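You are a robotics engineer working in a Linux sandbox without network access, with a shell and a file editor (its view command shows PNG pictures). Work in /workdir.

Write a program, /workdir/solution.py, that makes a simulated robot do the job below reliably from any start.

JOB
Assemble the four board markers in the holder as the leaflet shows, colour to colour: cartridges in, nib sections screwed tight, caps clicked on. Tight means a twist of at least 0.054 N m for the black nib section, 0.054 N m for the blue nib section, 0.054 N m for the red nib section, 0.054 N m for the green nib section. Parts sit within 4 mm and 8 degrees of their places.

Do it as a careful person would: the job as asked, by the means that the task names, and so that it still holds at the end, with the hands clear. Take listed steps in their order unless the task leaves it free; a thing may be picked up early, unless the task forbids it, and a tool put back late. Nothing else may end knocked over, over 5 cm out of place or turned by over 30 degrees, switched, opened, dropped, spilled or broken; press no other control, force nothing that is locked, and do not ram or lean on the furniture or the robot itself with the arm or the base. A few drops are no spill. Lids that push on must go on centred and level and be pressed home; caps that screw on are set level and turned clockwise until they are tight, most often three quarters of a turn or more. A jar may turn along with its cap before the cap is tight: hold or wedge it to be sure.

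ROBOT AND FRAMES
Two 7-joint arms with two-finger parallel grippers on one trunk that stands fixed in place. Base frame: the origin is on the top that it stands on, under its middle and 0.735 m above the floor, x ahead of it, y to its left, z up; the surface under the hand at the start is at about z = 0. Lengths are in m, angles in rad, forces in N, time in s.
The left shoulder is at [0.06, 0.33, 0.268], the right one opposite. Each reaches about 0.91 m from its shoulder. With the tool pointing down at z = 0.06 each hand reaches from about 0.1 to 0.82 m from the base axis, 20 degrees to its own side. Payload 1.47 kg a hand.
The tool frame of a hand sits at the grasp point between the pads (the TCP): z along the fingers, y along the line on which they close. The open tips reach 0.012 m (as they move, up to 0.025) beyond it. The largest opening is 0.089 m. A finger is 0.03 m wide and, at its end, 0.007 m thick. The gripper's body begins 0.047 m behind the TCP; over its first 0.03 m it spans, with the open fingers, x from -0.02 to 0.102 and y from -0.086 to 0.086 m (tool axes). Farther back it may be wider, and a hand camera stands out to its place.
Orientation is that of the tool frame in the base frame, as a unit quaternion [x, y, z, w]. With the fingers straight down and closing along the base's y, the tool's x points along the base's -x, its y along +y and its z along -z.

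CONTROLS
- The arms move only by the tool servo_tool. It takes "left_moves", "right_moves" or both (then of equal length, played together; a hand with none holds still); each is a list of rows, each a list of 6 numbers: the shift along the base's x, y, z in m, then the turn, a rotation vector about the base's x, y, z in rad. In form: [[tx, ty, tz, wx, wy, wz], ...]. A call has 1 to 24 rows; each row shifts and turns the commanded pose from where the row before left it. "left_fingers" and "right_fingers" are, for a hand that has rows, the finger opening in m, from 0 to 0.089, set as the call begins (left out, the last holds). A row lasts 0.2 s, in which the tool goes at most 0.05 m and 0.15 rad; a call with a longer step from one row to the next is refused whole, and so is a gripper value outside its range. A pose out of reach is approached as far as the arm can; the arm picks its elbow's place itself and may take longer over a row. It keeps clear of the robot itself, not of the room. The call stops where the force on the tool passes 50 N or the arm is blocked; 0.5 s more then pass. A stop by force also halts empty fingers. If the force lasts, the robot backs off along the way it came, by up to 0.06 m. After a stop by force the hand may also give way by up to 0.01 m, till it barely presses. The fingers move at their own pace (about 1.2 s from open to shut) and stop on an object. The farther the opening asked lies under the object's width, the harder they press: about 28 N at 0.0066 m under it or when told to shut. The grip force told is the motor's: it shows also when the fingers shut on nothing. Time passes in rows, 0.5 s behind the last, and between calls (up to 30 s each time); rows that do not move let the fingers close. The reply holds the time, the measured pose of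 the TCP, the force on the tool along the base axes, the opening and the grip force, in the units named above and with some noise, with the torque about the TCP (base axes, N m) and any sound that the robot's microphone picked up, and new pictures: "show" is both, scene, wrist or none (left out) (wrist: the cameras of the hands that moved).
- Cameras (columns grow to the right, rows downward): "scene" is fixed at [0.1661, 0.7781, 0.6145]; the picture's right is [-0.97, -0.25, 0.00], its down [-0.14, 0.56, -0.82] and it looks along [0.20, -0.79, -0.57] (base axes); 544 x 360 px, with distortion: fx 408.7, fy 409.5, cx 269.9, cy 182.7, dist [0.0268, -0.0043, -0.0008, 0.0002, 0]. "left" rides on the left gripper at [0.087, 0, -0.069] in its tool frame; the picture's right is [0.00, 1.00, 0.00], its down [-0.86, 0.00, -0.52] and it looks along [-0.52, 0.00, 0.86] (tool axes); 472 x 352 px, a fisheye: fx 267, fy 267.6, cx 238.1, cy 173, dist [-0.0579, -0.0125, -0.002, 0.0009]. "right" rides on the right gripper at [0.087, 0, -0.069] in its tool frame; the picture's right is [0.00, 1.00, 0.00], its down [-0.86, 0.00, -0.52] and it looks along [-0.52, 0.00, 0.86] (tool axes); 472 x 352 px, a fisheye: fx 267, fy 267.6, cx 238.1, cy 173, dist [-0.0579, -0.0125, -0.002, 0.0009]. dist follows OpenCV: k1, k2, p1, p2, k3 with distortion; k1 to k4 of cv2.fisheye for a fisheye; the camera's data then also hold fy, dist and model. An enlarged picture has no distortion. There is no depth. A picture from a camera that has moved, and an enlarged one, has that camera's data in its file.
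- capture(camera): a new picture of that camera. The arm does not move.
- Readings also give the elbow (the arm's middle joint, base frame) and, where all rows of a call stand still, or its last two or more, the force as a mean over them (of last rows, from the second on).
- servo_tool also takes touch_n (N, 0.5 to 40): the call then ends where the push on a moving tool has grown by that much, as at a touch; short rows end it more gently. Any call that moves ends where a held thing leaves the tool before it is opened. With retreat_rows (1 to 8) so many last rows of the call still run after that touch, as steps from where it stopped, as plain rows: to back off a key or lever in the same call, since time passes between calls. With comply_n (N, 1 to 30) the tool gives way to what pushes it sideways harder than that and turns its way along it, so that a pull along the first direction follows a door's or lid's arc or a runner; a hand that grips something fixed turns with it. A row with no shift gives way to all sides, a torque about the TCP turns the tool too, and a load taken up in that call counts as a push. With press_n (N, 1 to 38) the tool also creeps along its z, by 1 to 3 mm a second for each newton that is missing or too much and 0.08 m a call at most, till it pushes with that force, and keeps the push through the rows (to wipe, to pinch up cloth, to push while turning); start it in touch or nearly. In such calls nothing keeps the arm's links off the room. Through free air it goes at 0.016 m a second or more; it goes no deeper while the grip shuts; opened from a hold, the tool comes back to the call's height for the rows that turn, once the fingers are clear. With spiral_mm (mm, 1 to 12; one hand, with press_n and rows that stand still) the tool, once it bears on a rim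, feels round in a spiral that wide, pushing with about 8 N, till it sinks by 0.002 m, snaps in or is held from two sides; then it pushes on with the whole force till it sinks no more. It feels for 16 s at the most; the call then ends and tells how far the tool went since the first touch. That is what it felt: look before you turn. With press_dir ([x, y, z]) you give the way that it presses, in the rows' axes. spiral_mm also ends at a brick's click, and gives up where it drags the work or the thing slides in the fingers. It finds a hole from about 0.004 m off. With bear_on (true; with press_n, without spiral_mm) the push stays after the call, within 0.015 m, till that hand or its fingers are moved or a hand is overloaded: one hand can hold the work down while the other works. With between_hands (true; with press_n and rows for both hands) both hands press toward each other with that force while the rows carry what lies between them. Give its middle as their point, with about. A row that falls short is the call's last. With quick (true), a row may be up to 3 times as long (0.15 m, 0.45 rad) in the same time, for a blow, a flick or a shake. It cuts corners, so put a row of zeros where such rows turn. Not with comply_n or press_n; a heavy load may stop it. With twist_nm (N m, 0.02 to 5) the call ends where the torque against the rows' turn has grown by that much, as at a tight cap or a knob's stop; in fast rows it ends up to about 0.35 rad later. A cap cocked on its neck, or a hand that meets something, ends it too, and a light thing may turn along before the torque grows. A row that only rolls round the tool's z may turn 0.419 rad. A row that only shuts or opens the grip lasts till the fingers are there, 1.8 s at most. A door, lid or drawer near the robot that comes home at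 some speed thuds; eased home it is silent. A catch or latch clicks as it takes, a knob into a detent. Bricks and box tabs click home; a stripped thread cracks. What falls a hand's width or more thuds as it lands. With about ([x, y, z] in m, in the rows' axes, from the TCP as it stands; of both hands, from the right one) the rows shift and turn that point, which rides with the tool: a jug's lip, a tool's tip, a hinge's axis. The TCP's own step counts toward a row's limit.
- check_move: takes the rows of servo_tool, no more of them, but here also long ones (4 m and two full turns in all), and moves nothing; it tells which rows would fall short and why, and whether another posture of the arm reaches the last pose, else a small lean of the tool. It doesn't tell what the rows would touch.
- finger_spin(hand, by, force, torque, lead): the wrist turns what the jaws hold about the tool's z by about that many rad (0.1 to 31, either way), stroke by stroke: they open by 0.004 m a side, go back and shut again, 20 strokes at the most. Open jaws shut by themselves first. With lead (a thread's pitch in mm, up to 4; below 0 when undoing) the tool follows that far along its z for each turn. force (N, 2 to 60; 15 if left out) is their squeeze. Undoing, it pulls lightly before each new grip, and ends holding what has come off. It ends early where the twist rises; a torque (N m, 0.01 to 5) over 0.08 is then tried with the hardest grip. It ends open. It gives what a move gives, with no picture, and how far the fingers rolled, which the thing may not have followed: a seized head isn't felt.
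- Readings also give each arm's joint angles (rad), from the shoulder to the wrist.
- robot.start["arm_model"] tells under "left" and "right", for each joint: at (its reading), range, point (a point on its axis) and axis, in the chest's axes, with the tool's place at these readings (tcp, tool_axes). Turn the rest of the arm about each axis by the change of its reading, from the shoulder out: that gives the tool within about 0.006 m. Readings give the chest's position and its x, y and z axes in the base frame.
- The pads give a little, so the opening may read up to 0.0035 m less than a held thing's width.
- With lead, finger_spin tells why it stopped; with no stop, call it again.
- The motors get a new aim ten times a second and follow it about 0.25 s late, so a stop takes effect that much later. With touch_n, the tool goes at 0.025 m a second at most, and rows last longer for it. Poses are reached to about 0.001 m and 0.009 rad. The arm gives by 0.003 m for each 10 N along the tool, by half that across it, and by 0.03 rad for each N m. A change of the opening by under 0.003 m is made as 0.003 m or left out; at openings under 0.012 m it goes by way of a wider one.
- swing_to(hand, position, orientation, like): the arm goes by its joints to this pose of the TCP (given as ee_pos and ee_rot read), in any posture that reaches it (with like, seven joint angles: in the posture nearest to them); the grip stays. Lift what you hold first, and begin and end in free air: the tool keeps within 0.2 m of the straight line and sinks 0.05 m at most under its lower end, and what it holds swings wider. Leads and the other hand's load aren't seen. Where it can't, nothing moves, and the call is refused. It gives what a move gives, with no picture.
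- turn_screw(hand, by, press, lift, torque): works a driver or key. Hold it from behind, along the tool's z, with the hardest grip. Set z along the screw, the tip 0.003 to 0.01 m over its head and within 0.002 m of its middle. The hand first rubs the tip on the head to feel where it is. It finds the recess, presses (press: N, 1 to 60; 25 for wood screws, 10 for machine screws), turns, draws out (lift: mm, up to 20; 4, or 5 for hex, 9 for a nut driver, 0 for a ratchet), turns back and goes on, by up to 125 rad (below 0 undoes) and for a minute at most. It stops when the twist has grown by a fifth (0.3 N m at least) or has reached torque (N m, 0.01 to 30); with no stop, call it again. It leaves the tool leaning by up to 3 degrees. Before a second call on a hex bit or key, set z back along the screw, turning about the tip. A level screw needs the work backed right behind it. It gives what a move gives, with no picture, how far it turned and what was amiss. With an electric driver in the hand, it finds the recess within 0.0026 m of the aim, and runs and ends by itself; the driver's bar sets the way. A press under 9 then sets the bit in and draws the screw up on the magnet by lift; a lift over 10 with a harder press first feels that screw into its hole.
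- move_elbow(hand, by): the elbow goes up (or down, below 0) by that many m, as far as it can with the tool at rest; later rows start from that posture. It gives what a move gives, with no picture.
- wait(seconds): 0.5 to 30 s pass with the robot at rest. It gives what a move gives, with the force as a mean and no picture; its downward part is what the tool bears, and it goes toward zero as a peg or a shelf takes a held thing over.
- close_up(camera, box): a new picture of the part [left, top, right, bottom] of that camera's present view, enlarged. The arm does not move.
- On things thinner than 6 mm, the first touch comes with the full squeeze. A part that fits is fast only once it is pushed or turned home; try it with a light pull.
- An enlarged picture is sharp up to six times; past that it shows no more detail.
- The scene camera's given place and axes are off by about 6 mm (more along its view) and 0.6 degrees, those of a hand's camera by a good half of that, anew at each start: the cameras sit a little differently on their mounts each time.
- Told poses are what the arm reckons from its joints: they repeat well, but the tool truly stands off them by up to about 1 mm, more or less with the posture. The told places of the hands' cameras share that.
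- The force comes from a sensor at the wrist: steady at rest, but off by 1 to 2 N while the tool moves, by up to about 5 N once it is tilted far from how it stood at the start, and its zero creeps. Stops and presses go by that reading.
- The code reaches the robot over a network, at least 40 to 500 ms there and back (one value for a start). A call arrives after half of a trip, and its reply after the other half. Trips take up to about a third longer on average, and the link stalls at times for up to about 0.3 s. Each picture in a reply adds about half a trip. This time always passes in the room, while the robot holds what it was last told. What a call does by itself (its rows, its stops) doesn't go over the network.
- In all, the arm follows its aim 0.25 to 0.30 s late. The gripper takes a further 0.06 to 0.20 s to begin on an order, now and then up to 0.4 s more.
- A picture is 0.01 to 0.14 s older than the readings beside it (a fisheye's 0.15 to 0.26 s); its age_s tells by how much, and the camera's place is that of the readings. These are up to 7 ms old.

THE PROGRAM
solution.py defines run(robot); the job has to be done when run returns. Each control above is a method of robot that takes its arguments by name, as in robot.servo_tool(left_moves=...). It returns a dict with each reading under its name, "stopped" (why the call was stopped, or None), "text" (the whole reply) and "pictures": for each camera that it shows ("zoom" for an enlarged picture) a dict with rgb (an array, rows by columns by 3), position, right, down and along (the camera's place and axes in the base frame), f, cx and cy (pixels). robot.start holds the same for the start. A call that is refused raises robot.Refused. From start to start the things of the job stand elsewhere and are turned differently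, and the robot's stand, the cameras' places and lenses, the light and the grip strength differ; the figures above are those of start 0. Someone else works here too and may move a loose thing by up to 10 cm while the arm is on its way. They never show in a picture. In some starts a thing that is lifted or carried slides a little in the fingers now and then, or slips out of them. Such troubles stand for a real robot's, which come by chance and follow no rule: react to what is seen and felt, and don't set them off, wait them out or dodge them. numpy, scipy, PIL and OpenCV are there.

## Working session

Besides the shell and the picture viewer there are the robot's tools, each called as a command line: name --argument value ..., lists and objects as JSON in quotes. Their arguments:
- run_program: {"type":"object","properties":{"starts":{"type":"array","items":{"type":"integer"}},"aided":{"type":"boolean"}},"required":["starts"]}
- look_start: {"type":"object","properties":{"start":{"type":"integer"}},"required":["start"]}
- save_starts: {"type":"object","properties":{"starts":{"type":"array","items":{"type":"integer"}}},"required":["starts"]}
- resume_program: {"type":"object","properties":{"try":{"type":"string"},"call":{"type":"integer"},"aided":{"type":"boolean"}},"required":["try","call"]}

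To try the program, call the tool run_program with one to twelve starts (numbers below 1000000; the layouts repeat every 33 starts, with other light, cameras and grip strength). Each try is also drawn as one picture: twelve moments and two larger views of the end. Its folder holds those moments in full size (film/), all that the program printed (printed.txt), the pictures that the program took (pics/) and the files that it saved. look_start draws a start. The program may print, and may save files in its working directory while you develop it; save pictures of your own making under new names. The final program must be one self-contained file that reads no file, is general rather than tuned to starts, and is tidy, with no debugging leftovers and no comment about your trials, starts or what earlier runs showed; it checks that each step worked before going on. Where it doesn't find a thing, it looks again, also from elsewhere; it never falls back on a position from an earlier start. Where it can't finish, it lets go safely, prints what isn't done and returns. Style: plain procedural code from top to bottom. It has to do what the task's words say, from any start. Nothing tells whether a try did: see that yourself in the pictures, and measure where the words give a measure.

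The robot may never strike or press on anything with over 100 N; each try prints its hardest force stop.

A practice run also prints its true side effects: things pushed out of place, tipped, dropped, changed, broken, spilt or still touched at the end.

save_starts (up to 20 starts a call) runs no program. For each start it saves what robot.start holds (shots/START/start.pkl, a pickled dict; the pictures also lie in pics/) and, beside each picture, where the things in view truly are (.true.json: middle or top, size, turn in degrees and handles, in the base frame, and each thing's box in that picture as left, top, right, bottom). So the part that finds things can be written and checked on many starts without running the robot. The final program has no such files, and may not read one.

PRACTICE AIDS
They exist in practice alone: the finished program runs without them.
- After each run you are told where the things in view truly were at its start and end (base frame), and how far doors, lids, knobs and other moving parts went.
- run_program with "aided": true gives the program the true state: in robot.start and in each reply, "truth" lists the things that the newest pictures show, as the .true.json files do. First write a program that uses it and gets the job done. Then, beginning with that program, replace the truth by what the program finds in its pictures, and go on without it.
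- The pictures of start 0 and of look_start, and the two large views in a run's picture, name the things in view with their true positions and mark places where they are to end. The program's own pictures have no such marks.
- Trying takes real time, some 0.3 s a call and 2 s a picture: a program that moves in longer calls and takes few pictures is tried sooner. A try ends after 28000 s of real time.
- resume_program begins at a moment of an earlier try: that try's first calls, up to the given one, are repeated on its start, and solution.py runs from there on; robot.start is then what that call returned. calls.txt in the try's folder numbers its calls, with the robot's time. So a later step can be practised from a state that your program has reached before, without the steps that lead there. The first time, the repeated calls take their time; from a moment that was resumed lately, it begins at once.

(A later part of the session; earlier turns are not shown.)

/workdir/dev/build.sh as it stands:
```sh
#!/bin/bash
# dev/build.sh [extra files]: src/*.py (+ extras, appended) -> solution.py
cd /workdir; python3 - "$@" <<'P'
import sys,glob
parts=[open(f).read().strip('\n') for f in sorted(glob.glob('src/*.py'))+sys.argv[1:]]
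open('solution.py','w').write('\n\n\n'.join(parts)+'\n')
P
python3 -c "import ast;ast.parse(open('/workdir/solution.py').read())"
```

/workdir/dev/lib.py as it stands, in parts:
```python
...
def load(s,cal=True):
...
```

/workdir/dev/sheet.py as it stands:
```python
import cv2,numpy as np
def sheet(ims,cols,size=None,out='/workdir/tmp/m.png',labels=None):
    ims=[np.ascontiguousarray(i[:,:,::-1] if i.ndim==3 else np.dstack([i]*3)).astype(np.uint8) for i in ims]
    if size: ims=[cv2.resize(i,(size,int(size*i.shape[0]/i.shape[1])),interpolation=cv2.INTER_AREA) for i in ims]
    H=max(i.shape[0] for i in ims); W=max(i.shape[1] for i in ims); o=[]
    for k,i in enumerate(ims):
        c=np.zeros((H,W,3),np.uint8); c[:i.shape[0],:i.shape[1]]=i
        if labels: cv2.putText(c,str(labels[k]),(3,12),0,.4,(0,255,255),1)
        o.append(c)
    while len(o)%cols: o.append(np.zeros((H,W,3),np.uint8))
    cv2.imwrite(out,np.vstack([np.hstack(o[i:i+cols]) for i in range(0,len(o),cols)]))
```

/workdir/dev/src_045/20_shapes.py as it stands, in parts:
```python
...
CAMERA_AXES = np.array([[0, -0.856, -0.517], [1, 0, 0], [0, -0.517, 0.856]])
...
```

run_program --starts '[100,101,102,103,104,105,106,107,108,109,110,111]'

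```text
start 100: the program ran to its end; ended at 2178 s after 1434 calls; force stops 0; side effects: none; picture: runs/045_start100/film.png
truly, at the start (base frame, m): marker holder middle [0.367, 0.075, 0.024], turned -90.0 degrees; black barrel middle [0.487, 0.215, 0.055], turned -90.0 degrees; black ink cartridge middle [0.487, 0.015, 0.06], turned -90.0 degrees; blue barrel middle [0.487, 0.315, 0.055], turned -90.0 degrees; blue ink cartridge middle [0.487, -0.085, 0.06], turned -90.0 degrees; red barrel middle [0.487, 0.165, 0.055], turned -90.0 degrees; red ink cartridge middle [0.487, 0.065, 0.06], turned -90.0 degrees; green barrel middle [0.487, 0.265, 0.055], turned -90.0 degrees; green ink cartridge middle [0.487, -0.035, 0.06], turned -90.0 degrees; black nib section middle [0.306, 0.247, 0.017], turned 110.0 degrees; black marker cap middle [0.309, 0.013, 0.019], turned -73.0 degrees; blue nib section middle [0.181, 0.3, 0.009], turned -170.0 degrees; blue marker cap middle [0.307, 0.316, 0.019], turned -105.0 degrees; red nib section middle [0.133, 0.166, 0.009], turned -84.0 degrees; red marker cap middle [0.318, -0.068, 0.019], turned -72.0 degrees; green nib section middle [0.349, 0.312, 0.017], turned -40.0 degrees
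truly, at the end (base frame, m): marker holder middle [0.368, 0.074, 0.024], turned -90.0 degrees; black barrel middle [0.367, 0.149, 0.061], turned 88.0 degrees; black ink cartridge middle [0.367, 0.15, 0.07], turned 55.0 degrees; blue barrel middle [0.368, 0.099, 0.061], turned 115.0 degrees; blue ink cartridge middle [0.368, 0.1, 0.07], turned 72.0 degrees; red barrel middle [0.368, 0.049, 0.061], turned -20.0 degrees; red ink cartridge middle [0.368, 0.05, 0.07], turned 99.0 degrees; green barrel middle [0.368, -0.001, 0.061], turned -85.0 degrees; green ink cartridge middle [0.367, -0.001, 0.07], turned -70.0 degrees; black nib section middle [0.367, 0.149, 0.122], turned -136.0 degrees; black marker cap middle [0.367, 0.149, 0.136], turned 50.0 degrees; blue nib section middle [0.368, 0.099, 0.122], turned -77.0 degrees; blue marker cap middle [0.368, 0.099, 0.136], turned -180.0 degrees; red nib section middle [0.368, 0.049, 0.122], turned 162.0 degrees; red marker cap middle [0.368, 0.049, 0.136], turned 0.0 degrees; green nib section middle [0.368, -0.001, 0.122], turned -123.0 degrees
All four markers are assembled.

start 101: the program ran to its end; ended at 2543 s after 1656 calls; force stops 0; side effects: none; picture: runs/045_start101/film.png
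truly, at the start (base frame, m): marker holder middle [0.157, 0.059, 0.016], turned -91.0 degrees; black barrel middle [0.487, 0.215, 0.055], turned -90.0 degrees; black ink cartridge middle [0.487, 0.015, 0.06], turned -90.0 degrees; blue barrel middle [0.487, 0.315, 0.055], turned -90.0 degrees; blue ink cartridge middle [0.487, -0.085, 0.06], turned -90.0 degrees; red barrel middle [0.487, 0.165, 0.055], turned -90.0 degrees; red ink cartridge middle [0.487, 0.065, 0.06], turned -90.0 degrees; green barrel middle [0.487, 0.265, 0.055], turned -90.0 degrees; green ink cartridge middle [0.487, -0.035, 0.06], turned -90.0 degrees; black nib section middle [0.148, -0.112, 0.009], turned 9.0 degrees; black marker cap middle [0.452, -0.082, 0.019], turned 167.0 degrees; blue nib section middle [0.388, 0.091, 0.017], turned -157.0 degrees; blue marker cap middle [0.449, 0.051, 0.019], turned -85.0 degrees; red nib section middle [0.354, 0.25, 0.017], turned 40.0 degrees; red marker cap middle [0.552, -0.111, 0.015], turned 59.0 degrees; green nib section middle [0.391, 0.308, 0.017], turned 72.0 degrees
truly, at the end (base frame, m): marker holder middle [0.157, 0.06, 0.016], turned -91.0 degrees; black barrel middle [0.159, 0.135, 0.053], turned 64.0 degrees; black ink cartridge middle [0.159, 0.135, 0.062], turned 62.0 degrees; blue barrel middle [0.158, 0.085, 0.053], turned -44.0 degrees; blue ink cartridge middle [0.158, 0.085, 0.062], turned -56.0 degrees; red barrel middle [0.157, 0.035, 0.053], turned -16.0 degrees; red ink cartridge middle [0.157, 0.035, 0.062], turned 63.0 degrees; green barrel middle [0.155, -0.015, 0.053], turned -2.0 degrees; green ink cartridge middle [0.156, -0.015, 0.062], turned 29.0 degrees; black nib section middle [0.159, 0.135, 0.114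], turned 46.0 degrees; black marker cap middle [0.159, 0.135, 0.128], turned 14.0 degrees; blue nib section middle [0.158, 0.085, 0.114], turned -178.0 degrees; blue marker cap middle [0.158, 0.085, 0.128], turned 12.0 degrees; red nib section middle [0.157, 0.035, 0.114], turned 150.0 degrees; red marker cap middle [0.157, 0.035, 0.128], turned -11.0 degrees; green nib section middle [0.155, -0.015, 0.114], turned 151.0 degrees
All four markers are assembled.

start 102: the program ran to its end; ended at 2635 s after 1446 calls; force stops 0; side effects: none; picture: runs/045_start102/film.png
truly, at the start (base frame, m): marker holder middle [0.293, -0.015, 0.024], turned -86.0 degrees; black barrel middle [0.487, 0.215, 0.055], turned -90.0 degrees; black ink cartridge middle [0.487, 0.015, 0.06], turned -90.0 degrees; blue barrel middle [0.487, 0.315, 0.055], turned -90.0 degrees; blue ink cartridge middle [0.487, -0.085, 0.06], turned -90.0 degrees; red barrel middle [0.487, 0.165, 0.055], turned -90.0 degrees; red ink cartridge middle [0.487, 0.065, 0.06], turned -90.0 degrees; green barrel middle [0.487, 0.265, 0.055], turned -90.0 degrees; green ink cartridge middle [0.487, -0.035, 0.06], turned -90.0 degrees; black nib section middle [0.323, 0.127, 0.017], turned 89.0 degrees; black marker cap middle [0.295, 0.212, 0.019], turned -144.0 degrees; blue nib section middle [0.145, 0.125, 0.009], turned -50.0 degrees; blue marker cap middle [0.444, 0.112, 0.019], turned 162.0 degrees; red nib section middle [0.159, 0.016, 0.009], turned -99.0 degrees; red marker cap middle [0.202, 0.26, 0.019], turned 142.0 degrees; green nib section middle [0.36, 0.25, 0.017], turned -18.0 degrees
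truly, at the end (base frame, m): marker holder middle [0.294, -0.017, 0.024], turned -86.0 degrees; black barrel middle [0.289, 0.057, 0.061], turned 20.0 degrees; black ink cartridge middle [0.289, 0.057, 0.07], turned 50.0 degrees; blue barrel middle [0.293, 0.008, 0.061], turned -44.0 degrees; blue ink cartridge middle [0.292, 0.008, 0.07], turned 32.0 degrees; red barrel middle [0.296, -0.042, 0.061], turned -156.0 degrees; red ink cartridge middle [0.296, -0.043, 0.07], turned -96.0 degrees; green barrel middle [0.299, -0.092, 0.061], turned -23.0 degrees; green ink cartridge middle [0.3, -0.092, 0.07], turned 53.0 degrees; black nib section middle [0.289, 0.057, 0.122], turned 155.0 degrees; black marker cap middle [0.289, 0.057, 0.136], turned 46.0 degrees; blue nib section middle [0.293, 0.008, 0.122], turned 58.0 degrees; blue marker cap middle [0.293, 0.008, 0.136], turned -2.0 degrees; red nib section middle [0.296, -0.042, 0.122], turned -6.0 degrees; red marker cap middle [0.296, -0.042, 0.136], turned -165.0 degrees; green nib section middle [0.299, -0.092, 0.122], turned 143.0 degrees
All four markers are assembled.

start 103: the program ran to its end; ended at 3150 s after 1652 calls; force stops 0; side effects: none; picture: runs/045_start103/film.png
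truly, at the start (base frame, m): marker holder middle [0.408, 0.113, 0.024], turned -86.0 degrees; black barrel middle [0.487, 0.215, 0.055], turned -90.0 degrees; black ink cartridge middle [0.487, 0.015, 0.06], turned -90.0 degrees; blue barrel middle [0.487, 0.315, 0.055], turned -90.0 degrees; blue ink cartridge middle [0.487, -0.085, 0.06], turned -90.0 degrees; red barrel middle [0.487, 0.165, 0.055], turned -90.0 degrees; red ink cartridge middle [0.487, 0.065, 0.06], turned -90.0 degrees; green barrel middle [0.487, 0.265, 0.055], turned -90.0 degrees; green ink cartridge middle [0.487, -0.035, 0.06], turned -90.0 degrees; black nib section middle [0.213, 0.2, 0.017], turned 132.0 degrees; black marker cap middle [0.348, 0.226, 0.019], turned 2.0 degrees; blue nib section middle [0.334, 0.318, 0.017], turned 30.0 degrees; blue marker cap middle [0.252, 0.019, 0.019], turned 10.0 degrees; red nib section middle [0.318, 0.099, 0.017], turned -64.0 degrees; red marker cap middle [0.157, 0.265, 0.011], turned 37.0 degrees; green nib section middle [0.231, 0.113, 0.017], turned 24.0 degrees
truly, at the end (base frame, m): marker holder middle [0.409, 0.112, 0.024], turned -87.0 degrees; black barrel middle [0.404, 0.187, 0.061], turned 31.0 degrees; black ink cartridge middle [0.404, 0.186, 0.07], turned 8.0 degrees; blue barrel middle [0.407, 0.136, 0.061], turned -77.0 degrees; blue ink cartridge middle [0.408, 0.136, 0.07], turned 72.0 degrees; red barrel middle [0.41, 0.087, 0.061], turned -27.0 degrees; red ink cartridge middle [0.41, 0.087, 0.07], turned 32.0 degrees; green barrel middle [0.413, 0.037, 0.061], turned 64.0 degrees; green ink cartridge middle [0.413, 0.037, 0.07], turned 123.0 degrees; black nib section middle [0.404, 0.187, 0.122], turned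 180.0 degrees; black marker cap middle [0.404, 0.187, 0.136], turned 30.0 degrees; blue nib section middle [0.407, 0.136, 0.122], turned 25.0 degrees; blue marker cap middle [0.407, 0.136, 0.136], turned 150.0 degrees; red nib section middle [0.41, 0.087, 0.122], turned 17.0 degrees; red marker cap middle [0.41, 0.087, 0.136], turned 26.0 degrees; green nib section middle [0.413, 0.037, 0.122], turned 32.0 degrees
All four markers are assembled.

start 104: the program ran to its end; ended at 2188 s after 1357 calls; force stops 0; side effects: none; picture: runs/045_start104/film.png
truly, at the start (base frame, m): marker holder middle [0.332, 0.475, 0.024], turned -23.0 degrees; black barrel middle [0.487, 0.515, 0.055], turned -90.0 degrees; black ink cartridge middle [0.487, 0.315, 0.06], turned -90.0 degrees; blue barrel middle [0.487, 0.615, 0.055], turned -90.0 degrees; blue ink cartridge middle [0.487, 0.215, 0.06], turned -90.0 degrees; red barrel middle [0.487, 0.465, 0.055], turned -90.0 degrees; red ink cartridge middle [0.487, 0.365, 0.06], turned -90.0 degrees; green barrel middle [0.487, 0.565, 0.055], turned -90.0 degrees; green ink cartridge middle [0.487, 0.265, 0.06], turned -90.0 degrees; black nib section middle [0.293, 0.296, 0.017], turned -84.0 degrees; black marker cap middle [0.345, 0.325, 0.019], turned -142.0 degrees; blue nib section middle [0.072, 0.609, 0.009], turned 100.0 degrees; blue marker cap middle [0.36, 0.636, 0.019], turned -176.0 degrees; red nib section middle [0.42, 0.609, 0.017], turned 101.0 degrees; red marker cap middle [0.421, 0.211, 0.019], turned 94.0 degrees; green nib section middle [0.165, 0.465, 0.009], turned -141.0 degrees
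truly, at the end (base frame, m): marker holder middle [0.333, 0.476, 0.024], turned -23.0 degrees; black barrel middle [0.265, 0.506, 0.061], turned -139.0 degrees; black ink cartridge middle [0.265, 0.506, 0.07], turned -48.0 degrees; blue barrel middle [0.311, 0.486, 0.061], turned -85.0 degrees; blue ink cartridge middle [0.311, 0.486, 0.07], turned -43.0 degrees; red barrel middle [0.357, 0.466, 0.061], turned -105.0 degrees; green barrel middle [0.402, 0.446, 0.061], turned -51.0 degrees; green ink cartridge middle [0.403, 0.447, 0.07], turned -21.0 degrees; black nib section middle [0.265, 0.506, 0.122], turned 67.0 degrees; black marker cap middle [0.265, 0.506, 0.136], turned 140.0 degrees; blue nib section middle [0.311, 0.486, 0.122], turned -73.0 degrees; blue marker cap middle [0.311, 0.486, 0.136], turned 58.0 degrees; red nib section middle [0.357, 0.466, 0.122], turned 93.0 degrees; red marker cap middle [0.357, 0.466, 0.136], turned 89.0 degrees; green nib section middle [0.402, 0.446, 0.122], turned -167.0 degrees; green marker cap middle [0.402, 0.446, 0.136], turned -83.0 degrees
All four markers are assembled.

start 105: the program ran to its end; ended at 2521 s after 1678 calls; force stops 0; side effects: none; picture: runs/045_start105/film.png
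truly, at the start (base frame, m): marker holder middle [0.319, 0.106, 0.024], turned 97.0 degrees; black barrel middle [0.437, 0.215, 0.055], turned -90.0 degrees; black ink cartridge middle [0.437, 0.015, 0.06], turned -90.0 degrees; blue barrel middle [0.437, 0.315, 0.055], turned -90.0 degrees; blue ink cartridge middle [0.437, -0.085, 0.06], turned -90.0 degrees; red barrel middle [0.437, 0.165, 0.055], turned -90.0 degrees; red ink cartridge middle [0.437, 0.065, 0.06], turned -90.0 degrees; green barrel middle [0.437, 0.265, 0.055], turned -90.0 degrees; green ink cartridge middle [0.437, -0.035, 0.06], turned -90.0 degrees; black nib section middle [0.243, 0.261, 0.017], turned 120.0 degrees; black marker cap middle [0.461, 0.106, 0.019], turned -26.0 degrees; blue nib section middle [0.191, 0.168, 0.017], turned -88.0 degrees; blue marker cap middle [0.134, 0.23, 0.015], turned -148.0 degrees; red nib section middle [0.093, 0.121, 0.009], turned -49.0 degrees; red marker cap middle [0.32, -0.061, 0.019], turned -41.0 degrees; green nib section middle [0.404, 0.095, 0.017], turned -42.0 degrees
truly, at the end (base frame, m): marker holder middle [0.319, 0.106, 0.024], turned 97.0 degrees; black barrel middle [0.328, 0.031, 0.061], turned 61.0 degrees; black ink cartridge middle [0.328, 0.031, 0.07], turned 62.0 degrees; blue barrel middle [0.322, 0.081, 0.061], turned 38.0 degrees; blue ink cartridge middle [0.323, 0.081, 0.07], turned 88.0 degrees; red barrel middle [0.317, 0.131, 0.061], turned 70.0 degrees; red ink cartridge middle [0.317, 0.131, 0.07], turned 61.0 degrees; green barrel middle [0.311, 0.18, 0.061], turned 21.0 degrees; green ink cartridge middle [0.311, 0.18, 0.07], turned 85.0 degrees; black nib section middle [0.328, 0.031, 0.122], turned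 30.0 degrees; black marker cap middle [0.328, 0.031, 0.136], turned -150.0 degrees; blue nib section middle [0.322, 0.081, 0.122], turned -143.0 degrees; blue marker cap middle [0.322, 0.081, 0.136], turned 16.0 degrees; red nib section middle [0.317, 0.131, 0.122], turned 14.0 degrees; red marker cap middle [0.317, 0.131, 0.136], turned -3.0 degrees; green nib section middle [0.311, 0.18, 0.122], turned -165.0 degrees
All four markers are assembled.

start 106: the program ran to its end; ended at 2385 s after 1406 calls; force stops 0; side effects: none; picture: runs/045_start106/film.png
truly, at the start (base frame, m): marker holder middle [0.381, 0.119, 0.024], turned -90.0 degrees; black barrel middle [0.487, 0.265, 0.055], turned -90.0 degrees; black ink cartridge middle [0.487, 0.065, 0.06], turned -90.0 degrees; blue barrel middle [0.487, 0.365, 0.055], turned -90.0 degrees; blue ink cartridge middle [0.487, -0.035, 0.06], turned -90.0 degrees; red barrel middle [0.487, 0.215, 0.055], turned -90.0 degrees; red ink cartridge middle [0.487, 0.115, 0.06], turned -90.0 degrees; green barrel middle [0.487, 0.315, 0.055], turned -90.0 degrees; green ink cartridge middle [0.487, 0.015, 0.06], turned -90.0 degrees; black nib section middle [0.258, 0.154, 0.017], turned 161.0 degrees; black marker cap middle [0.185, 0.074, 0.015], turned 150.0 degrees; blue nib section middle [0.372, 0.339, 0.017], turned 72.0 degrees; blue marker cap middle [0.453, 0.265, 0.019], turned -2.0 degrees; red nib section middle [0.072, 0.179, 0.009], turned 131.0 degrees; red marker cap middle [0.306, 0.236, 0.019], turned -138.0 degrees; green nib section middle [0.212, 0.263, 0.017], turned -59.0 degrees
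truly, at the end (base frame, m): marker holder middle [0.382, 0.119, 0.024], turned -90.0 degrees; black barrel middle [0.382, 0.194, 0.061], turned -107.0 degrees; black ink cartridge middle [0.383, 0.193, 0.07], turned -92.0 degrees; blue barrel middle [0.382, 0.144, 0.061], turned -83.0 degrees; blue ink cartridge middle [0.383, 0.143, 0.07], turned -52.0 degrees; red barrel middle [0.383, 0.094, 0.061], turned 147.0 degrees; red ink cartridge middle [0.383, 0.093, 0.07], turned -32.0 degrees; green barrel middle [0.383, 0.044, 0.061], turned -85.0 degrees; green ink cartridge middle [0.383, 0.044, 0.07], turned 125.0 degrees; black nib section middle [0.382, 0.194, 0.122], turned 88.0 degrees; black marker cap middle [0.382, 0.194, 0.136], turned 105.0 degrees; blue nib section middle [0.382, 0.144, 0.122], turned -101.0 degrees; blue marker cap middle [0.382, 0.144, 0.136], turned -106.0 degrees; red nib section middle [0.383, 0.094, 0.122], turned 71.0 degrees; red marker cap middle [0.383, 0.094, 0.136], turned -166.0 degrees; green nib section middle [0.383, 0.044, 0.122], turned -54.0 degrees
All four markers are assembled.

start 107: the program ran to its end; ended at 1946 s after 1317 calls; force stops 0; side effects: none; picture: runs/045_start107/film.png
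truly, at the start (base frame, m): marker holder middle [0.392, 0.135, 0.024], turned -88.0 degrees; black barrel middle [0.487, 0.215, 0.055], turned -90.0 degrees; black ink cartridge middle [0.487, 0.015, 0.06], turned -90.0 degrees; blue barrel middle [0.487, 0.315, 0.055], turned -90.0 degrees; blue ink cartridge middle [0.487, -0.085, 0.06], turned -90.0 degrees; red barrel middle [0.487, 0.165, 0.055], turned -90.0 degrees; red ink cartridge middle [0.487, 0.065, 0.06], turned -90.0 degrees; green barrel middle [0.487, 0.265, 0.055], turned -90.0 degrees; green ink cartridge middle [0.487, -0.035, 0.06], turned -90.0 degrees; black nib section middle [0.166, 0.042, 0.009], turned -121.0 degrees; black marker cap middle [0.212, -0.032, 0.019], turned -21.0 degrees; blue nib section middle [0.109, 0.142, 0.009], turned -145.0 degrees; blue marker cap middle [0.381, 0.368, 0.019], turned -32.0 degrees; red nib section middle [0.297, 0.249, 0.017], turned -129.0 degrees; red marker cap middle [0.251, 0.188, 0.019], turned 25.0 degrees; green nib section middle [0.303, 0.102, 0.017], turned -163.0 degrees
truly, at the end (base frame, m): marker holder middle [0.394, 0.135, 0.024], turned -88.0 degrees; black barrel middle [0.391, 0.209, 0.061], turned -102.0 degrees; black ink cartridge middle [0.392, 0.21, 0.07], turned -42.0 degrees; blue barrel middle [0.393, 0.159, 0.061], turned -77.0 degrees; blue ink cartridge middle [0.393, 0.159, 0.07], turned -15.0 degrees; red barrel middle [0.395, 0.11, 0.061], turned 161.0 degrees; red ink cartridge middle [0.394, 0.109, 0.07], turned -105.0 degrees; green barrel middle [0.396, 0.06, 0.061], turned -149.0 degrees; green ink cartridge middle [0.397, 0.059, 0.07], turned -29.0 degrees; black nib section middle [0.391, 0.209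, 0.122], turned 119.0 degrees; black marker cap middle [0.391, 0.209, 0.136], turned 74.0 degrees; blue nib section middle [0.393, 0.159, 0.122], turned -74.0 degrees; blue marker cap middle [0.393, 0.159, 0.136], turned 1.0 degrees; red nib section middle [0.395, 0.11, 0.122], turned -123.0 degrees; red marker cap middle [0.395, 0.11, 0.136], turned -133.0 degrees; green nib section middle [0.396, 0.06, 0.122], turned -104.0 degrees
All four markers are assembled.

start 108: the program ran to its end; ended at 2314 s after 1388 calls; force stops 0; side effects: none; picture: runs/045_start108/film.png
truly, at the start (base frame, m): marker holder middle [0.252, 0.11, 0.024], turned 88.0 degrees; black barrel middle [0.437, 0.215, 0.055], turned -90.0 degrees; black ink cartridge middle [0.437, 0.015, 0.06], turned -90.0 degrees; blue barrel middle [0.437, 0.315, 0.055], turned -90.0 degrees; blue ink cartridge middle [0.437, -0.085, 0.06], turned -90.0 degrees; red barrel middle [0.437, 0.165, 0.055], turned -90.0 degrees; red ink cartridge middle [0.437, 0.065, 0.06], turned -90.0 degrees; green barrel middle [0.437, 0.265, 0.055], turned -90.0 degrees; green ink cartridge middle [0.437, -0.035, 0.06], turned -90.0 degrees; black nib section middle [0.284, 0.354, 0.017], turned 125.0 degrees; black marker cap middle [0.299, -0.121, 0.019], turned -108.0 degrees; blue nib section middle [0.126, -0.019, 0.01], turned -92.0 degrees; blue marker cap middle [0.281, 0.257, 0.019], turned -179.0 degrees; red nib section middle [0.4, 0.12, 0.017], turned -13.0 degrees; red marker cap middle [0.231, 0.246, 0.019], turned 171.0 degrees; green nib section middle [0.375, 0.267, 0.017], turned 57.0 degrees
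truly, at the end (base frame, m): marker holder middle [0.253, 0.109, 0.024], turned 88.0 degrees; black barrel middle [0.251, 0.034, 0.061], turned -129.0 degrees; black ink cartridge middle [0.25, 0.034, 0.07], turned -113.0 degrees; blue barrel middle [0.252, 0.084, 0.061], turned -106.0 degrees; blue ink cartridge middle [0.252, 0.084, 0.07], turned -60.0 degrees; red barrel middle [0.254, 0.134, 0.061], turned -42.0 degrees; red ink cartridge middle [0.253, 0.133, 0.07], turned -85.0 degrees; green barrel middle [0.255, 0.184, 0.061], turned -13.0 degrees; green ink cartridge middle [0.254, 0.184, 0.07], turned 78.0 degrees; black nib section middle [0.251, 0.034, 0.122], turned 36.0 degrees; black marker cap middle [0.251, 0.034, 0.136], turned 1.0 degrees; blue nib section middle [0.252, 0.084, 0.122], turned 59.0 degrees; blue marker cap middle [0.252, 0.084, 0.136], turned 32.0 degrees; red nib section middle [0.254, 0.134, 0.122], turned 66.0 degrees; red marker cap middle [0.254, 0.134, 0.136], turned 30.0 degrees; green nib section middle [0.255, 0.184, 0.122], turned 78.0 degrees
All four markers are assembled.

start 109: the program ran to its end; ended at 3738 s after 2171 calls; force stops 0; side effects: none; picture: runs/045_start109/film.png
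truly, at the start (base frame, m): marker holder middle [0.311, 0.115, 0.024], turned -80.0 degrees; black barrel middle [0.437, 0.215, 0.055], turned -90.0 degrees; black ink cartridge middle [0.437, 0.015, 0.06], turned -90.0 degrees; blue barrel middle [0.437, 0.315, 0.055], turned -90.0 degrees; blue ink cartridge middle [0.437, -0.085, 0.06], turned -90.0 degrees; red barrel middle [0.437, 0.165, 0.055], turned -90.0 degrees; red ink cartridge middle [0.437, 0.065, 0.06], turned -90.0 degrees; green barrel middle [0.437, 0.265, 0.055], turned -90.0 degrees; green ink cartridge middle [0.437, -0.035, 0.06], turned -90.0 degrees; black nib section middle [0.398, 0.171, 0.017], turned -83.0 degrees; black marker cap middle [0.206, -0.002, 0.019], turned -179.0 degrees; blue nib section middle [0.36, 0.366, 0.017], turned 64.0 degrees; blue marker cap middle [0.192, 0.259, 0.019], turned -106.0 degrees; red nib section middle [0.384, 0.278, 0.017], turned 165.0 degrees; red marker cap middle [0.154, 0.208, 0.019], turned -134.0 degrees; green nib section middle [0.063, 0.218, 0.009], turned 61.0 degrees
truly, at the end (base frame, m): marker holder middle [0.312, 0.115, 0.024], turned -81.0 degrees; black barrel middle [0.3, 0.189, 0.061], turned 63.0 degrees; black ink cartridge middle [0.3, 0.189, 0.07], turned 1.0 degrees; blue barrel middle [0.308, 0.139, 0.061], turned -60.0 degrees; blue ink cartridge middle [0.308, 0.139, 0.07], turned -62.0 degrees; red barrel middle [0.316, 0.091, 0.061], turned 11.0 degrees; red ink cartridge middle [0.316, 0.091, 0.07], turned -79.0 degrees; green barrel middle [0.324, 0.041, 0.061], turned -135.0 degrees; green ink cartridge middle [0.324, 0.042, 0.07], turned 15.0 degrees; black nib section middle [0.3, 0.189, 0.122],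 turned -44.0 degrees; black marker cap middle [0.206, -0.002, 0.019], turned -179.0 degrees; blue nib section middle [0.308, 0.139, 0.122], turned 50.0 degrees; blue marker cap middle [0.192, 0.259, 0.019], turned -106.0 degrees; red nib section middle [0.316, 0.091, 0.122], turned 160.0 degrees; red marker cap middle [0.154, 0.208, 0.019], turned -134.0 degrees; green nib section middle [0.063, 0.218, 0.009], turned 61.0 degrees
Not done: green nib, black cap, blue cap, red cap, green cap

start 110: the program ran to its end; ended at 2491 s after 1403 calls; force stops 0; side effects: none; picture: runs/045_start110/film.png
truly, at the start (base frame, m): marker holder middle [0.367, 0.125, 0.024], turned -90.0 degrees; black barrel middle [0.487, 0.265, 0.055], turned -90.0 degrees; black ink cartridge middle [0.487, 0.065, 0.06], turned -90.0 degrees; blue barrel middle [0.487, 0.365, 0.055], turned -90.0 degrees; blue ink cartridge middle [0.487, -0.035, 0.06], turned -90.0 degrees; red barrel middle [0.487, 0.215, 0.055], turned -90.0 degrees; red ink cartridge middle [0.487, 0.115, 0.06], turned -90.0 degrees; green barrel middle [0.487, 0.315, 0.055], turned -90.0 degrees; green ink cartridge middle [0.487, 0.015, 0.06], turned -90.0 degrees; black nib section middle [0.245, 0.302, 0.017], turned 150.0 degrees; black marker cap middle [0.262, 0.174, 0.019], turned 123.0 degrees; blue nib section middle [0.174, -0.004, 0.009], turned -51.0 degrees; blue marker cap middle [0.356, 0.313, 0.019], turned -142.0 degrees; red nib section middle [0.163, 0.109, 0.009], turned 52.0 degrees; red marker cap middle [0.357, 0.374, 0.019], turned -169.0 degrees; green nib section middle [0.155, 0.202, 0.009], turned 150.0 degrees
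truly, at the end (base frame, m): marker holder middle [0.369, 0.124, 0.024], turned -90.0 degrees; black barrel middle [0.369, 0.199, 0.061], turned 53.0 degrees; black ink cartridge middle [0.369, 0.198, 0.07], turned 52.0 degrees; blue barrel middle [0.369, 0.149, 0.061], turned 21.0 degrees; blue ink cartridge middle [0.369, 0.148, 0.07], turned 111.0 degrees; red barrel middle [0.369, 0.099, 0.061], turned 171.0 degrees; red ink cartridge middle [0.369, 0.099, 0.07], turned 51.0 degrees; green barrel middle [0.369, 0.049, 0.061], turned -35.0 degrees; green ink cartridge middle [0.369, 0.049, 0.07], turned 100.0 degrees; black nib section middle [0.369, 0.199, 0.122], turned -112.0 degrees; black marker cap middle [0.369, 0.199, 0.136], turned 31.0 degrees; blue nib section middle [0.369, 0.149, 0.122], turned -159.0 degrees; blue marker cap middle [0.369, 0.149, 0.136], turned -152.0 degrees; red nib section middle [0.369, 0.099, 0.122], turned 158.0 degrees; red marker cap middle [0.369, 0.099, 0.136], turned -178.0 degrees; green nib section middle [0.369, 0.049, 0.122], turned 71.0 degrees
All four markers are assembled.

start 111: the program ran to its end; ended at 2375 s after 1425 calls; force stops 0; side effects: none; picture: runs/045_start111/film.png
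truly, at the start (base frame, m): marker holder middle [0.382, 0.071, 0.024], turned 75.0 degrees; black barrel middle [0.487, 0.265, 0.055], turned -90.0 degrees; black ink cartridge middle [0.487, 0.065, 0.06], turned -90.0 degrees; blue barrel middle [0.487, 0.365, 0.055], turned -90.0 degrees; blue ink cartridge middle [0.487, -0.035, 0.06], turned -90.0 degrees; red barrel middle [0.487, 0.215, 0.055], turned -90.0 degrees; red ink cartridge middle [0.487, 0.115, 0.06], turned -90.0 degrees; green barrel middle [0.487, 0.315, 0.055], turned -90.0 degrees; green ink cartridge middle [0.487, 0.015, 0.06], turned -90.0 degrees; black nib section middle [0.177, 0.336, 0.009], turned -171.0 degrees; black marker cap middle [0.207, 0.262, 0.019], turned 17.0 degrees; blue nib section middle [0.214, 0.143, 0.017], turned -88.0 degrees; blue marker cap middle [0.252, 0.315, 0.019], turned -29.0 degrees; red nib section middle [0.154, 0.242, 0.009], turned 40.0 degrees; red marker cap middle [0.169, -0.011, 0.011], turned -100.0 degrees; green nib section middle [0.303, 0.202, 0.017], turned -72.0 degrees
truly, at the end (base frame, m): marker holder middle [0.383, 0.071, 0.024], turned 74.0 degrees; black barrel middle [0.363, -0.002, 0.061], turned -85.0 degrees; black ink cartridge middle [0.363, -0.002, 0.07], turned -144.0 degrees; blue barrel middle [0.376, 0.047, 0.061], turned -138.0 degrees; blue ink cartridge middle [0.376, 0.046, 0.07], turned -28.0 degrees; red barrel middle [0.389, 0.094, 0.061], turned 15.0 degrees; red ink cartridge middle [0.389, 0.095, 0.07], turned -56.0 degrees; green barrel middle [0.403, 0.143, 0.061], turned -93.0 degrees; green ink cartridge middle [0.403, 0.142, 0.07], turned -65.0 degrees; black nib section middle [0.363, -0.002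, 0.122], turned -173.0 degrees; black marker cap middle [0.363, -0.002, 0.136], turned -177.0 degrees; blue nib section middle [0.376, 0.047, 0.122], turned 43.0 degrees; blue marker cap middle [0.376, 0.047, 0.136], turned 14.0 degrees; red nib section middle [0.389, 0.095, 0.122], turned 8.0 degrees; red marker cap middle [0.389, 0.095, 0.136], turned 120.0 degrees; green nib section middle [0.403, 0.143, 0.122], turned 116.0 degrees
All four markers are assembled.
```

View /workdir/runs/045_start109/film.png

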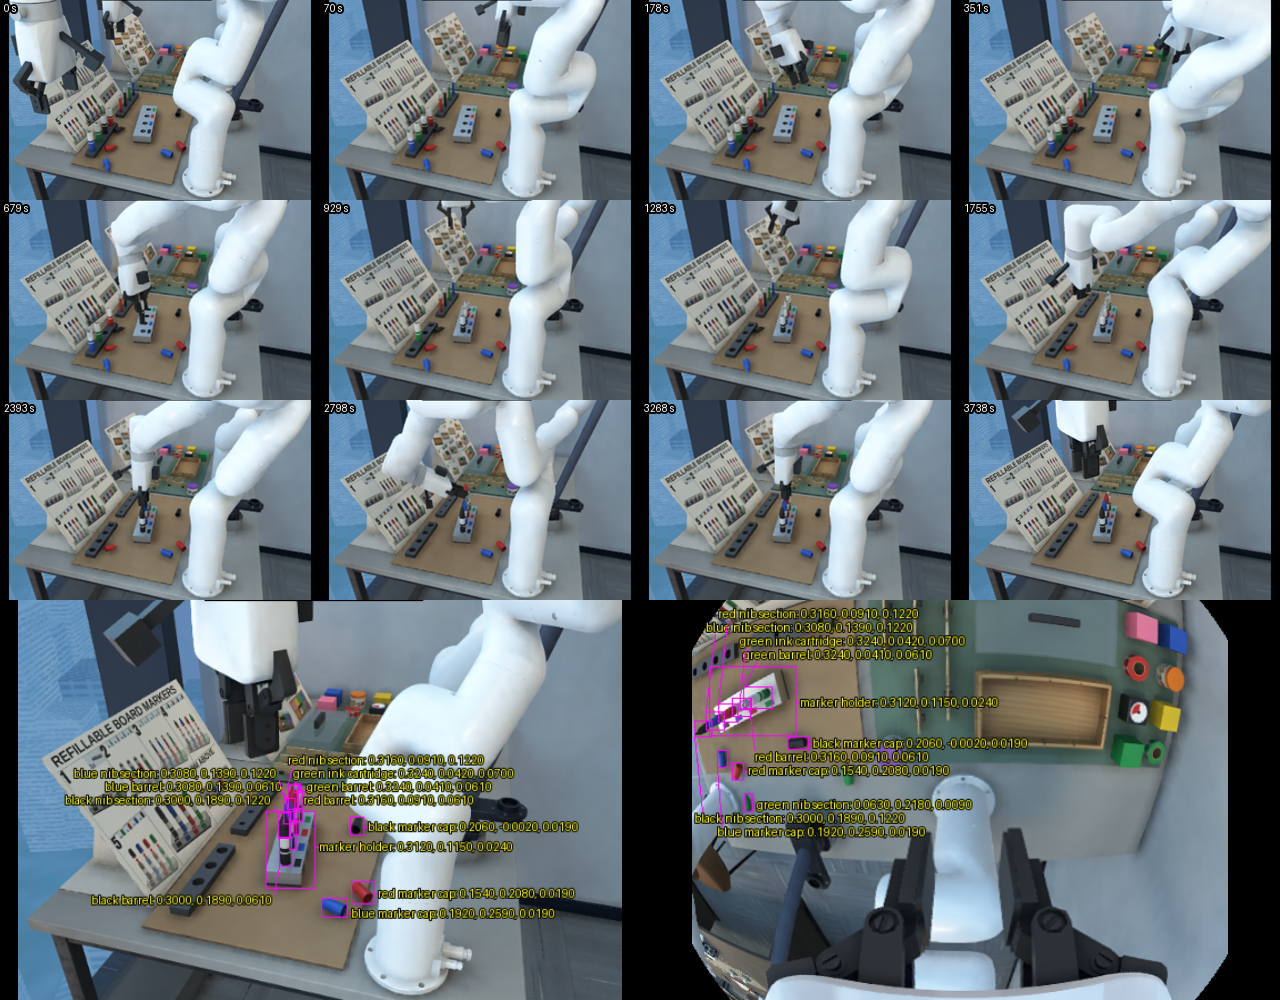

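```bash
cd /workdir; awk '{print $4}' runs/045_start109/calls.txt | sed -n '1150,1500p' | uniq -c | awk '{printf "%s%s ", substr($2,1,2), $1}' | cut -c1-900; echo; sed -n '1200,1215p' runs/045_start109/calls.txt; grep -c -i refus runs/045_start109/calls.txt; for r in 038_start10 041_start43 042_start76 043_start1000; do echo $r; sed -n '/== nib green/,/== cap black/p' runs/$r/trace.txt | grep -E "take|DRAG|REFUSED|confirm|TAKE" | cut -c1-130 | head -8; done; dev/build.sh dev/trace.py
```

```text
se74 wa1 cl1 se2 wa1 cl1 se2 sw3 se1 wa1 cl1 se7 sw9 wa1 cl1 se1 wa1 cl1 se7 sw1 se3 wa1 cl1 se2 wa1 cl1 se107 wa1 cl1 se3 wa1 cl1 se2 sw3 se1 wa1 cl1 se1 sw3 wa1 cl1 sw1 wa1 cl1 sw2 wa1 cl1 sw1 wa1 cl1 sw1 wa1 cl1 sw3 wa1 cl1 se1 sw3 se1 wa1 cl1 se1 sw3 wa1 cl1 sw1 wa1 cl1 sw2 wa1 cl1 sw1 wa1 cl1 sw1 wa1 cl1 sw3 wa1 cl1 se1 sw1 se1 wa1 cl1 se15 sw1 wa1 cl1 sw1 wa1 cl1 sw1 wa1 cl1 sw1 wa1 cl1 sw1 wa1 cl1 sw2 wa1 cl1 se1 sw3 se2 wa1 cl1 se1 

1200 2108.4 s servo_tool
1201 2110.0 s servo_tool
1202 2111.2 s servo_tool
1203 2112.8 s servo_tool
1204 2114.4 s servo_tool
1205 2115.7 s servo_tool
1206 2116.7 s servo_tool
1207 2117.7 s servo_tool
1208 2118.7 s servo_tool
1209 2120.1 s servo_tool
1210 2121.7 s servo_tool
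1211 2123.1 s servo_tool
1212 2124.7 s servo_tool
1213 2126.2 s servo_tool
1214 2127.8 s servo_tool
1215 2129.4 s servo_tool
0
038_start10
1322  take right b-60 open+6 roll0.3 grip4.2 cost10.2
1326   REFUSED swing_to right [0.31, 0.02, 1.06, 2.22, 0.89, 0.9, -2.26] it found no way there; nothing moved
1329   REFUSED swing_to right [0.31, 0.02, 1.06, 2.22, 0.89, 0.9, -2.26] it found no way there; nothing moved
1332   REFUSED swing_to right [0.31, 0.02, 1.06, 2.22, 0.89, 0.9, -2.26] it found no way there; nothing moved
1332  TAKE blocked
1364   confirm green nib True 0.61->0.73 (63.7 218.1 10.2) err(0.7 0.1 1.2) tilt98
1364  take left b-60 open+6 roll0.3 grip4.2 cost16.6
1463   confirm green nib True 0.59->0.61 (352.4 135.8 17.8) err(1.4 0.8 0.8) tilt99
041_start43
1059  take left b-60 open+6 roll0.3 grip4.2 cost16.0
042_start76
1032  take left b-60 open+6 roll0.3 grip4.2 cost16.0
043_start1000
1388  take left b-60 open+6 roll0.3 grip4.2 cost16.9
```

run_program --starts '[109]' --aided true

```text
start 109: the program ran to its end; ended at 6754 s after 3943 calls; force stops 0; side effects: none; picture: runs/046_start109/film.png
truly, at the start (base frame, m): marker holder middle [0.311, 0.115, 0.024], turned -80.0 degrees; black barrel middle [0.437, 0.215, 0.055], turned -90.0 degrees; black ink cartridge middle [0.437, 0.015, 0.06], turned -90.0 degrees; blue barrel middle [0.437, 0.315, 0.055], turned -90.0 degrees; blue ink cartridge middle [0.437, -0.085, 0.06], turned -90.0 degrees; red barrel middle [0.437, 0.165, 0.055], turned -90.0 degrees; red ink cartridge middle [0.437, 0.065, 0.06], turned -90.0 degrees; green barrel middle [0.437, 0.265, 0.055], turned -90.0 degrees; green ink cartridge middle [0.437, -0.035, 0.06], turned -90.0 degrees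; black nib section middle [0.398, 0.171, 0.017], turned -83.0 degrees; black marker cap middle [0.206, -0.002, 0.019], turned -179.0 degrees; blue nib section middle [0.36, 0.366, 0.017], turned 64.0 degrees; blue marker cap middle [0.192, 0.259, 0.019], turned -106.0 degrees; red nib section middle [0.384, 0.278, 0.017], turned 165.0 degrees; red marker cap middle [0.154, 0.208, 0.019], turned -134.0 degrees; green nib section middle [0.063, 0.218, 0.009], turned 61.0 degrees
truly, at the end (base frame, m): marker holder middle [0.312, 0.115, 0.024], turned -81.0 degrees; black barrel middle [0.3, 0.189, 0.061], turned 5.0 degrees; black ink cartridge middle [0.3, 0.189, 0.07], turned -80.0 degrees; blue barrel middle [0.308, 0.139, 0.061], turned -69.0 degrees; blue ink cartridge middle [0.308, 0.139, 0.07], turned -70.0 degrees; red barrel middle [0.317, 0.09, 0.061], turned 36.0 degrees; red ink cartridge middle [0.316, 0.09, 0.07], turned -55.0 degrees; green barrel middle [0.324, 0.041, 0.061], turned -105.0 degrees; green ink cartridge middle [0.324, 0.041, 0.07], turned -14.0 degrees; black nib section middle [0.3, 0.189, 0.122], turned 111.0 degrees; black marker cap middle [0.3, 0.189, 0.136], turned 62.0 degrees; blue nib section middle [0.308, 0.139, 0.122], turned 80.0 degrees; blue marker cap middle [0.308, 0.139, 0.136], turned 51.0 degrees; red nib section middle [0.317, 0.09, 0.122], turned -76.0 degrees; red marker cap middle [0.311, 0.089, 0.141], turned 75.0 degrees; green nib section middle [0.324, 0.041, 0.122], turned -143.0 degrees
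Not done: red cap, green cap
```

```bash
cd /workdir; cp dev/final_045.py solution.py; sed 's/  */ /g' runs/046_start109/trace.txt | grep -v -E "stroke|REFUSED| went " | cut -c1-135 | awk 'NR<=18 || /== nib green/{f=1} NR>18&&/== /&&!/nib green|cap/{f=0} f' | awk 'NR<=60'
```

```text
13 calibrate right True (0.2 -1.9 -1.1)
24 calibrate left True (3.8 -0.2 -4.8)
111 confirm red cap True 0.89->0.78 (154.9 213.1 18.5) up-0.0 err(0.9 5.1 -0.5) tilt90
124 confirm blue cap True 0.85->0.66 (190.9 261.1 18.4) up-0.0 err(-1.1 2.1 -0.6) tilt90
134 confirm red nib True 0.84->0.95 (382.8 281.3 17.0) up-0.1 err(-1.2 3.3 -0.0) tilt98
146 confirm black cap True 0.75->0.78 (208.2 -1.1 25.0) up-0.1 err(2.2 0.9 6.0) tilt90
159 confirm blue nib True 0.71->0.70 (357.7 367.5 18.5) up-0.1 err(-2.3 1.5 1.5) tilt98
174 confirm green cap True 0.64->0.71 (130.4 -97.8 12.7) up0.0 
192 confirm green nib False 0.58->0.35 (61.4 217.2 12.6) up-0.1 
202 confirm black nib True 0.43->0.60 (397.9 173.7 17.0) up-0.1 err(-0.1 2.7 -0.0) tilt98
213 confirm green nib False 0.43->0.36 (137.8 -105.1 40.0) up1.0 
228 confirm green nib False 0.34->0.35 (61.1 218.1 14.1) up-0.2 
238 confirm green nib False 0.31->0.32 (289.6 34.4 51.8) up0.7 
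348 confirm green nib False 0.55->0.37 (61.4 217.8 13.2) up-0.3 
362 confirm green nib False 0.38->0.34 (132.8 -104.0 38.7) up0.9 
374 confirm green nib False 0.38->0.55 (135.0 -101.7 27.0) up0.9 
374 stock True holder 0.7786564021915584 missing [('nib', 'green')] [0.57, 0.5, 0.49, 0.48, 0.47, 0.45, 0.44, 0.42, 0.78, 0.66, 0.95, 0
374 == barrel black
374 take left b-15 open+16 roll0.0 grip2.8 cost9.1
380 see 0.50 moved (-2.1 -4.6 0.0) err(-0.7 -1.2 -0.5) tilt0
380 COME_DOWN gone
380 TAKE gone
381 LOOK_FOR barrel black
400 confirm black barrel True 0.50->0.52 (435.8 217.8 54.5) up1.0 err(-1.2 2.8 -0.5) tilt0
400 take left b-15 open+16 roll0.0 grip2.8 cost8.8
407 see 0.41 moved (1.6 0.0 -0.0) err(0.5 2.8 -0.5) tilt0
425 in hand 0.69/0.62 nom (0.0 -0.6 -0.3) turn 0.000 true-nom(tool)(2.6 1.7 -1.1) tilt0
425 target holder 0.57 (2.9 -0.7 0.0)
428 lower_in (-5.8 -0.2 -5.5)
432 stands 0.47 err(3.5 0.9 5.0) tilt0
1774 == nib green
1774 LOOK_FOR nib green
1793 confirm green nib False 0.33->0.25 (510.1 98.3 58.6) up-1.0 err(447.1 -119.7 49.6) tilt98
1869 confirm green nib False 0.40->0.54 (125.7 -102.6 29.8) up0.9 
1879 confirm green nib False 0.33->0.36 (520.2 -57.5 55.4) up1.0 err(457.2 -275.5 46.4) tilt98
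1985 confirm green nib False 0.58->0.56 (135.3 -101.7 27.6) up1.0 
1997 confirm green nib True 0.44->0.73 (63.3 219.7 9.0) up-0.1 err(0.3 1.7 -0.0) tilt98
1997 take left b-60 open+6 roll0.3 grip4.2 cost17.2
2006 see 0.69 moved (2.6 -0.2 -0.0) err(2.9 1.5 -0.0) tilt98
2026 in hand 0.82/0.51 nom (0.3 -0.3 0.6) turn 0.008 true-nom(tool)(2.4 0.5 0.4) tilt3
2026 target 0.32 err(5.8 1.2 14.1) tilt0 None
2027 LOOK_FOR_HOLDER (312.8 119.0 49.7)
2039 find_holder 0.58
2039 holder True (313.0 117.0 49.7)
2047 in hand 0.83/0.52 nom (0.4 -0.3 0.6) turn 0.006 true-nom(tool)(2.5 0.3 0.5) tilt3
2047 target 0.31 err(5.3 0.9 14.0) tilt0 None
2049 lower_in (0.3 -0.4 -4.9)
2064 top 0.82 (-0.8 -0.8 -7.8) [-0.01 -0.021] err(0.6 1.0 1.8) tilt0 rolls [-2.1 2. ] left rel 0
2172 top 0.76 (-2.4 -1.3 -13.1) [0.026 0.008] err(0.9 1.1 2.5) tilt0 rolls [-2.1 2. ] left rel 0
2173 screw done
2173 == cap black
2173 take left b-90 open+16 roll0.0 grip2.5 cost9.6
2179 see 0.63 moved (-2.5 4.2 0.0) err(-0.3 5.2 6.0) tilt90
2198 in hand 0.70/0.27 FIT (0.2 -0.2 -3.5) turn 0.161 true-nom(tool)(-4.0 1.1 5.9) tilt3
2198 target 0.81 err(-2.4 -0.8 2.5) tilt0 None
2199 LOOK_FOR_HOLDER (313.0 117.0 49.7)
2211 find_holder 0.54
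2211 holder True (314.2 116.8 49.7)
2211 LAY_DOWN
2218 LOOK_FOR cap black
```

```bash
cd /workdir && export OMP_NUM_THREADS=1 OPENBLAS_NUM_THREADS=1; cat > tmp/c1.py <<'E'
exec(open('/workdir/dev/lib.py').read())
for d in sorted(glob.glob('/workdir/runs/04[0-46]_start*')):
    S=pickle.load(open(d+'/states.pkl','rb')); W=pickle.loads(S[min(S)]); tr=open(d+'/trace.txt').read()
    off=np.array(re.search(r'calibrate left True \(([^)]*)',tr)[1].split(),float)
    T=Rotation.from_matrix(W['lens']['left']['axes']@np.linalg.inv(CAMERA_AXES)).as_rotvec()*1e3
    z=W['holder']['top'][2]*1e3
    if abs((z+4)%8-4)>.7 or z>44 or np.abs(off).max()>4 or np.abs(T).max()>12: print(d.split('/')[-1],'off',off,'turn',T.round(1),'z',round(z,1),'m',round(W['holder']['match'],2))
E
python3 tmp/c1.py; sed -n 1,110p runs/046_start109/log.txt | grep -v " wait " | awk '{print $1,$3,$4}' | tr '\n' ';' | sed 's/swing_to/s/g;s/left/L/g;s/right/R/g' | cut -c1-900; ls runs/046_start109/pics | head -8; cat runs/046_start109/pics/003_zoom.json
```

```text
040_start23 off [-2.2  2.7  2.2] turn [-0.2 -5.9 -0.7] z 40.7 m 0.9
040_start9 off [ 3.  -1.2 -5.8] turn [-7.5 -3.7  0.2] z 39.7 m 0.9
041_start25 off [ 0.5 -0.   0.5] turn [-3.   2.2 -2.7] z 38.9 m 0.88
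041_start43 off [ 2.   2.1 -7. ] turn [ 1.6  1.  -2.2] z 39.8 m 0.9
041_start50 off [ 5.8  0.9 -5.2] turn [-6.  -1.9 -0.9] z 39.8 m 0.9
041_start55 off [ 0.5 -2.3  6.4] turn [ 5.   2.  -0.9] z 40.1 m 0.91
041_start68 off [ 4.4  1.6 -2.8] turn [-3.4  4.9 -0.6] z 32.1 m 0.89
041_start8 off [-4.4  0.6  5.5] turn [-1.7 -5.4 -4.1] z 40.5 m 0.91
041_start9 off [ 3.  -1.2 -5.8] turn [-7.8 -4.1  0.1] z 40.0 m 0.91
042_start38 off [-4.2  1.9  2.8] turn [-0.8 -2.4 -1.5] z 40.1 m 0.88
042_start42 off [ 4.8  1.9 -3.4] turn [-3.1  1.9 -5.4] z 40.6 m 0.89
042_start56 off [-0.6  2.1  5.6] turn [-6.2 -3.7 -3.4] z 40.2 m 0.92
042_start76 off [ 3.3  3.2 -7.3] turn [ 0.2 -4.6  6.2] z 40.3 m 0.89
043_start1001 off [ 0.5 -1.4 -5. ] turn [1.8 1.6 4.2] z 39.7 m 0.89
043_start1002 off [ 0.1 -0.9  6.2] turn [-0.6 -4.4  1.6] z 41.0 m 0.88
043_start1004 off [-3.1 -0.4  6.4] turn [0.1 2.  0.8] z 39.7 m 0.9
043_start1006 off [-3.8  3.5  5.7] turn [ 2.1  5.6 -1.6] z 38.5 m 0.9
043_start1009 off [-2.3 -0.  -1. ] turn [-4.1 -6.2 -1.4] z 40.9 m 0.83
043_start1010 off [-1.2  0.6 -4.5] turn [-9.9 -3.6  9.7] z 37.8 m 0.85
043_start1011 off [ 4.   1.  -5.7] turn [-2.  -7.1  2.5] z 40.2 m 0.9
044_start66 off [ 4.5 -0.  -5.4] turn [-3.8 -1.7  7.9] z 40.0 m 0.89
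044_start70 off [-3.  -1.   5.4] turn [ 0.5 -3.6  1.7] z 38.9 m 0.91
044_start88 off [-0.5  0.9  6.3] turn [-0.1  1.  -2.1] z 39.4 m 0.89
044_start93 off [-0.3 -1.3  1.2] turn [-3.8  1.1  1.9] z 41.0 m 0.92
044_start95 off [ 2.2  1.7 -4.2] turn [ 1.9 -1.3 -0.9] z 39.8 m 0.93
046_start109 off [ 3.8 -0.2 -4.8] turn [  4.2  -7.3 -24.5] z 45.5 m 0.78
1 servo_tool L;2 servo_tool R;3 servo_tool R;4 s L;5 s L;6 s L;7 s R;10 s R;11 s R;14 servo_tool L;15 s R;16 s L;17 s L;20 s L;21 s L;22 s L;25 s L;28 s L;31 s L;32 s L;35 s L;38 s L;41 s L;42 s L;43 s L;46 s L;49 s L;50 s L;51 s L;54 s L;55 s L;56 s L;57 s L;60 s L;63 s L;66 s L;67 s L;70 s L;73 s L;76 s L;79 s L;82 s L;83 s L;86 s L;87 s L;90 s L;91 s L;94 s L;95 s L;98 s L;99 s L;102 s L;105 s L;108 s L;109 s L;112 s L;115 s L;116 s L;119 s L;120 s L;121 s L;122 s L;125 s L;128 s L;129 s L;132 s L;135 s L;138 s L;139 s L;142 s L;143 s L;144 s L;147 s L;
000_left.json
000_left.png
000_right.json
000_right.png
000_scene.json
000_scene.png
011_zoom.json
011_zoom.pngcat: runs/046_start109/pics/003_zoom.json: No such file or directory
```

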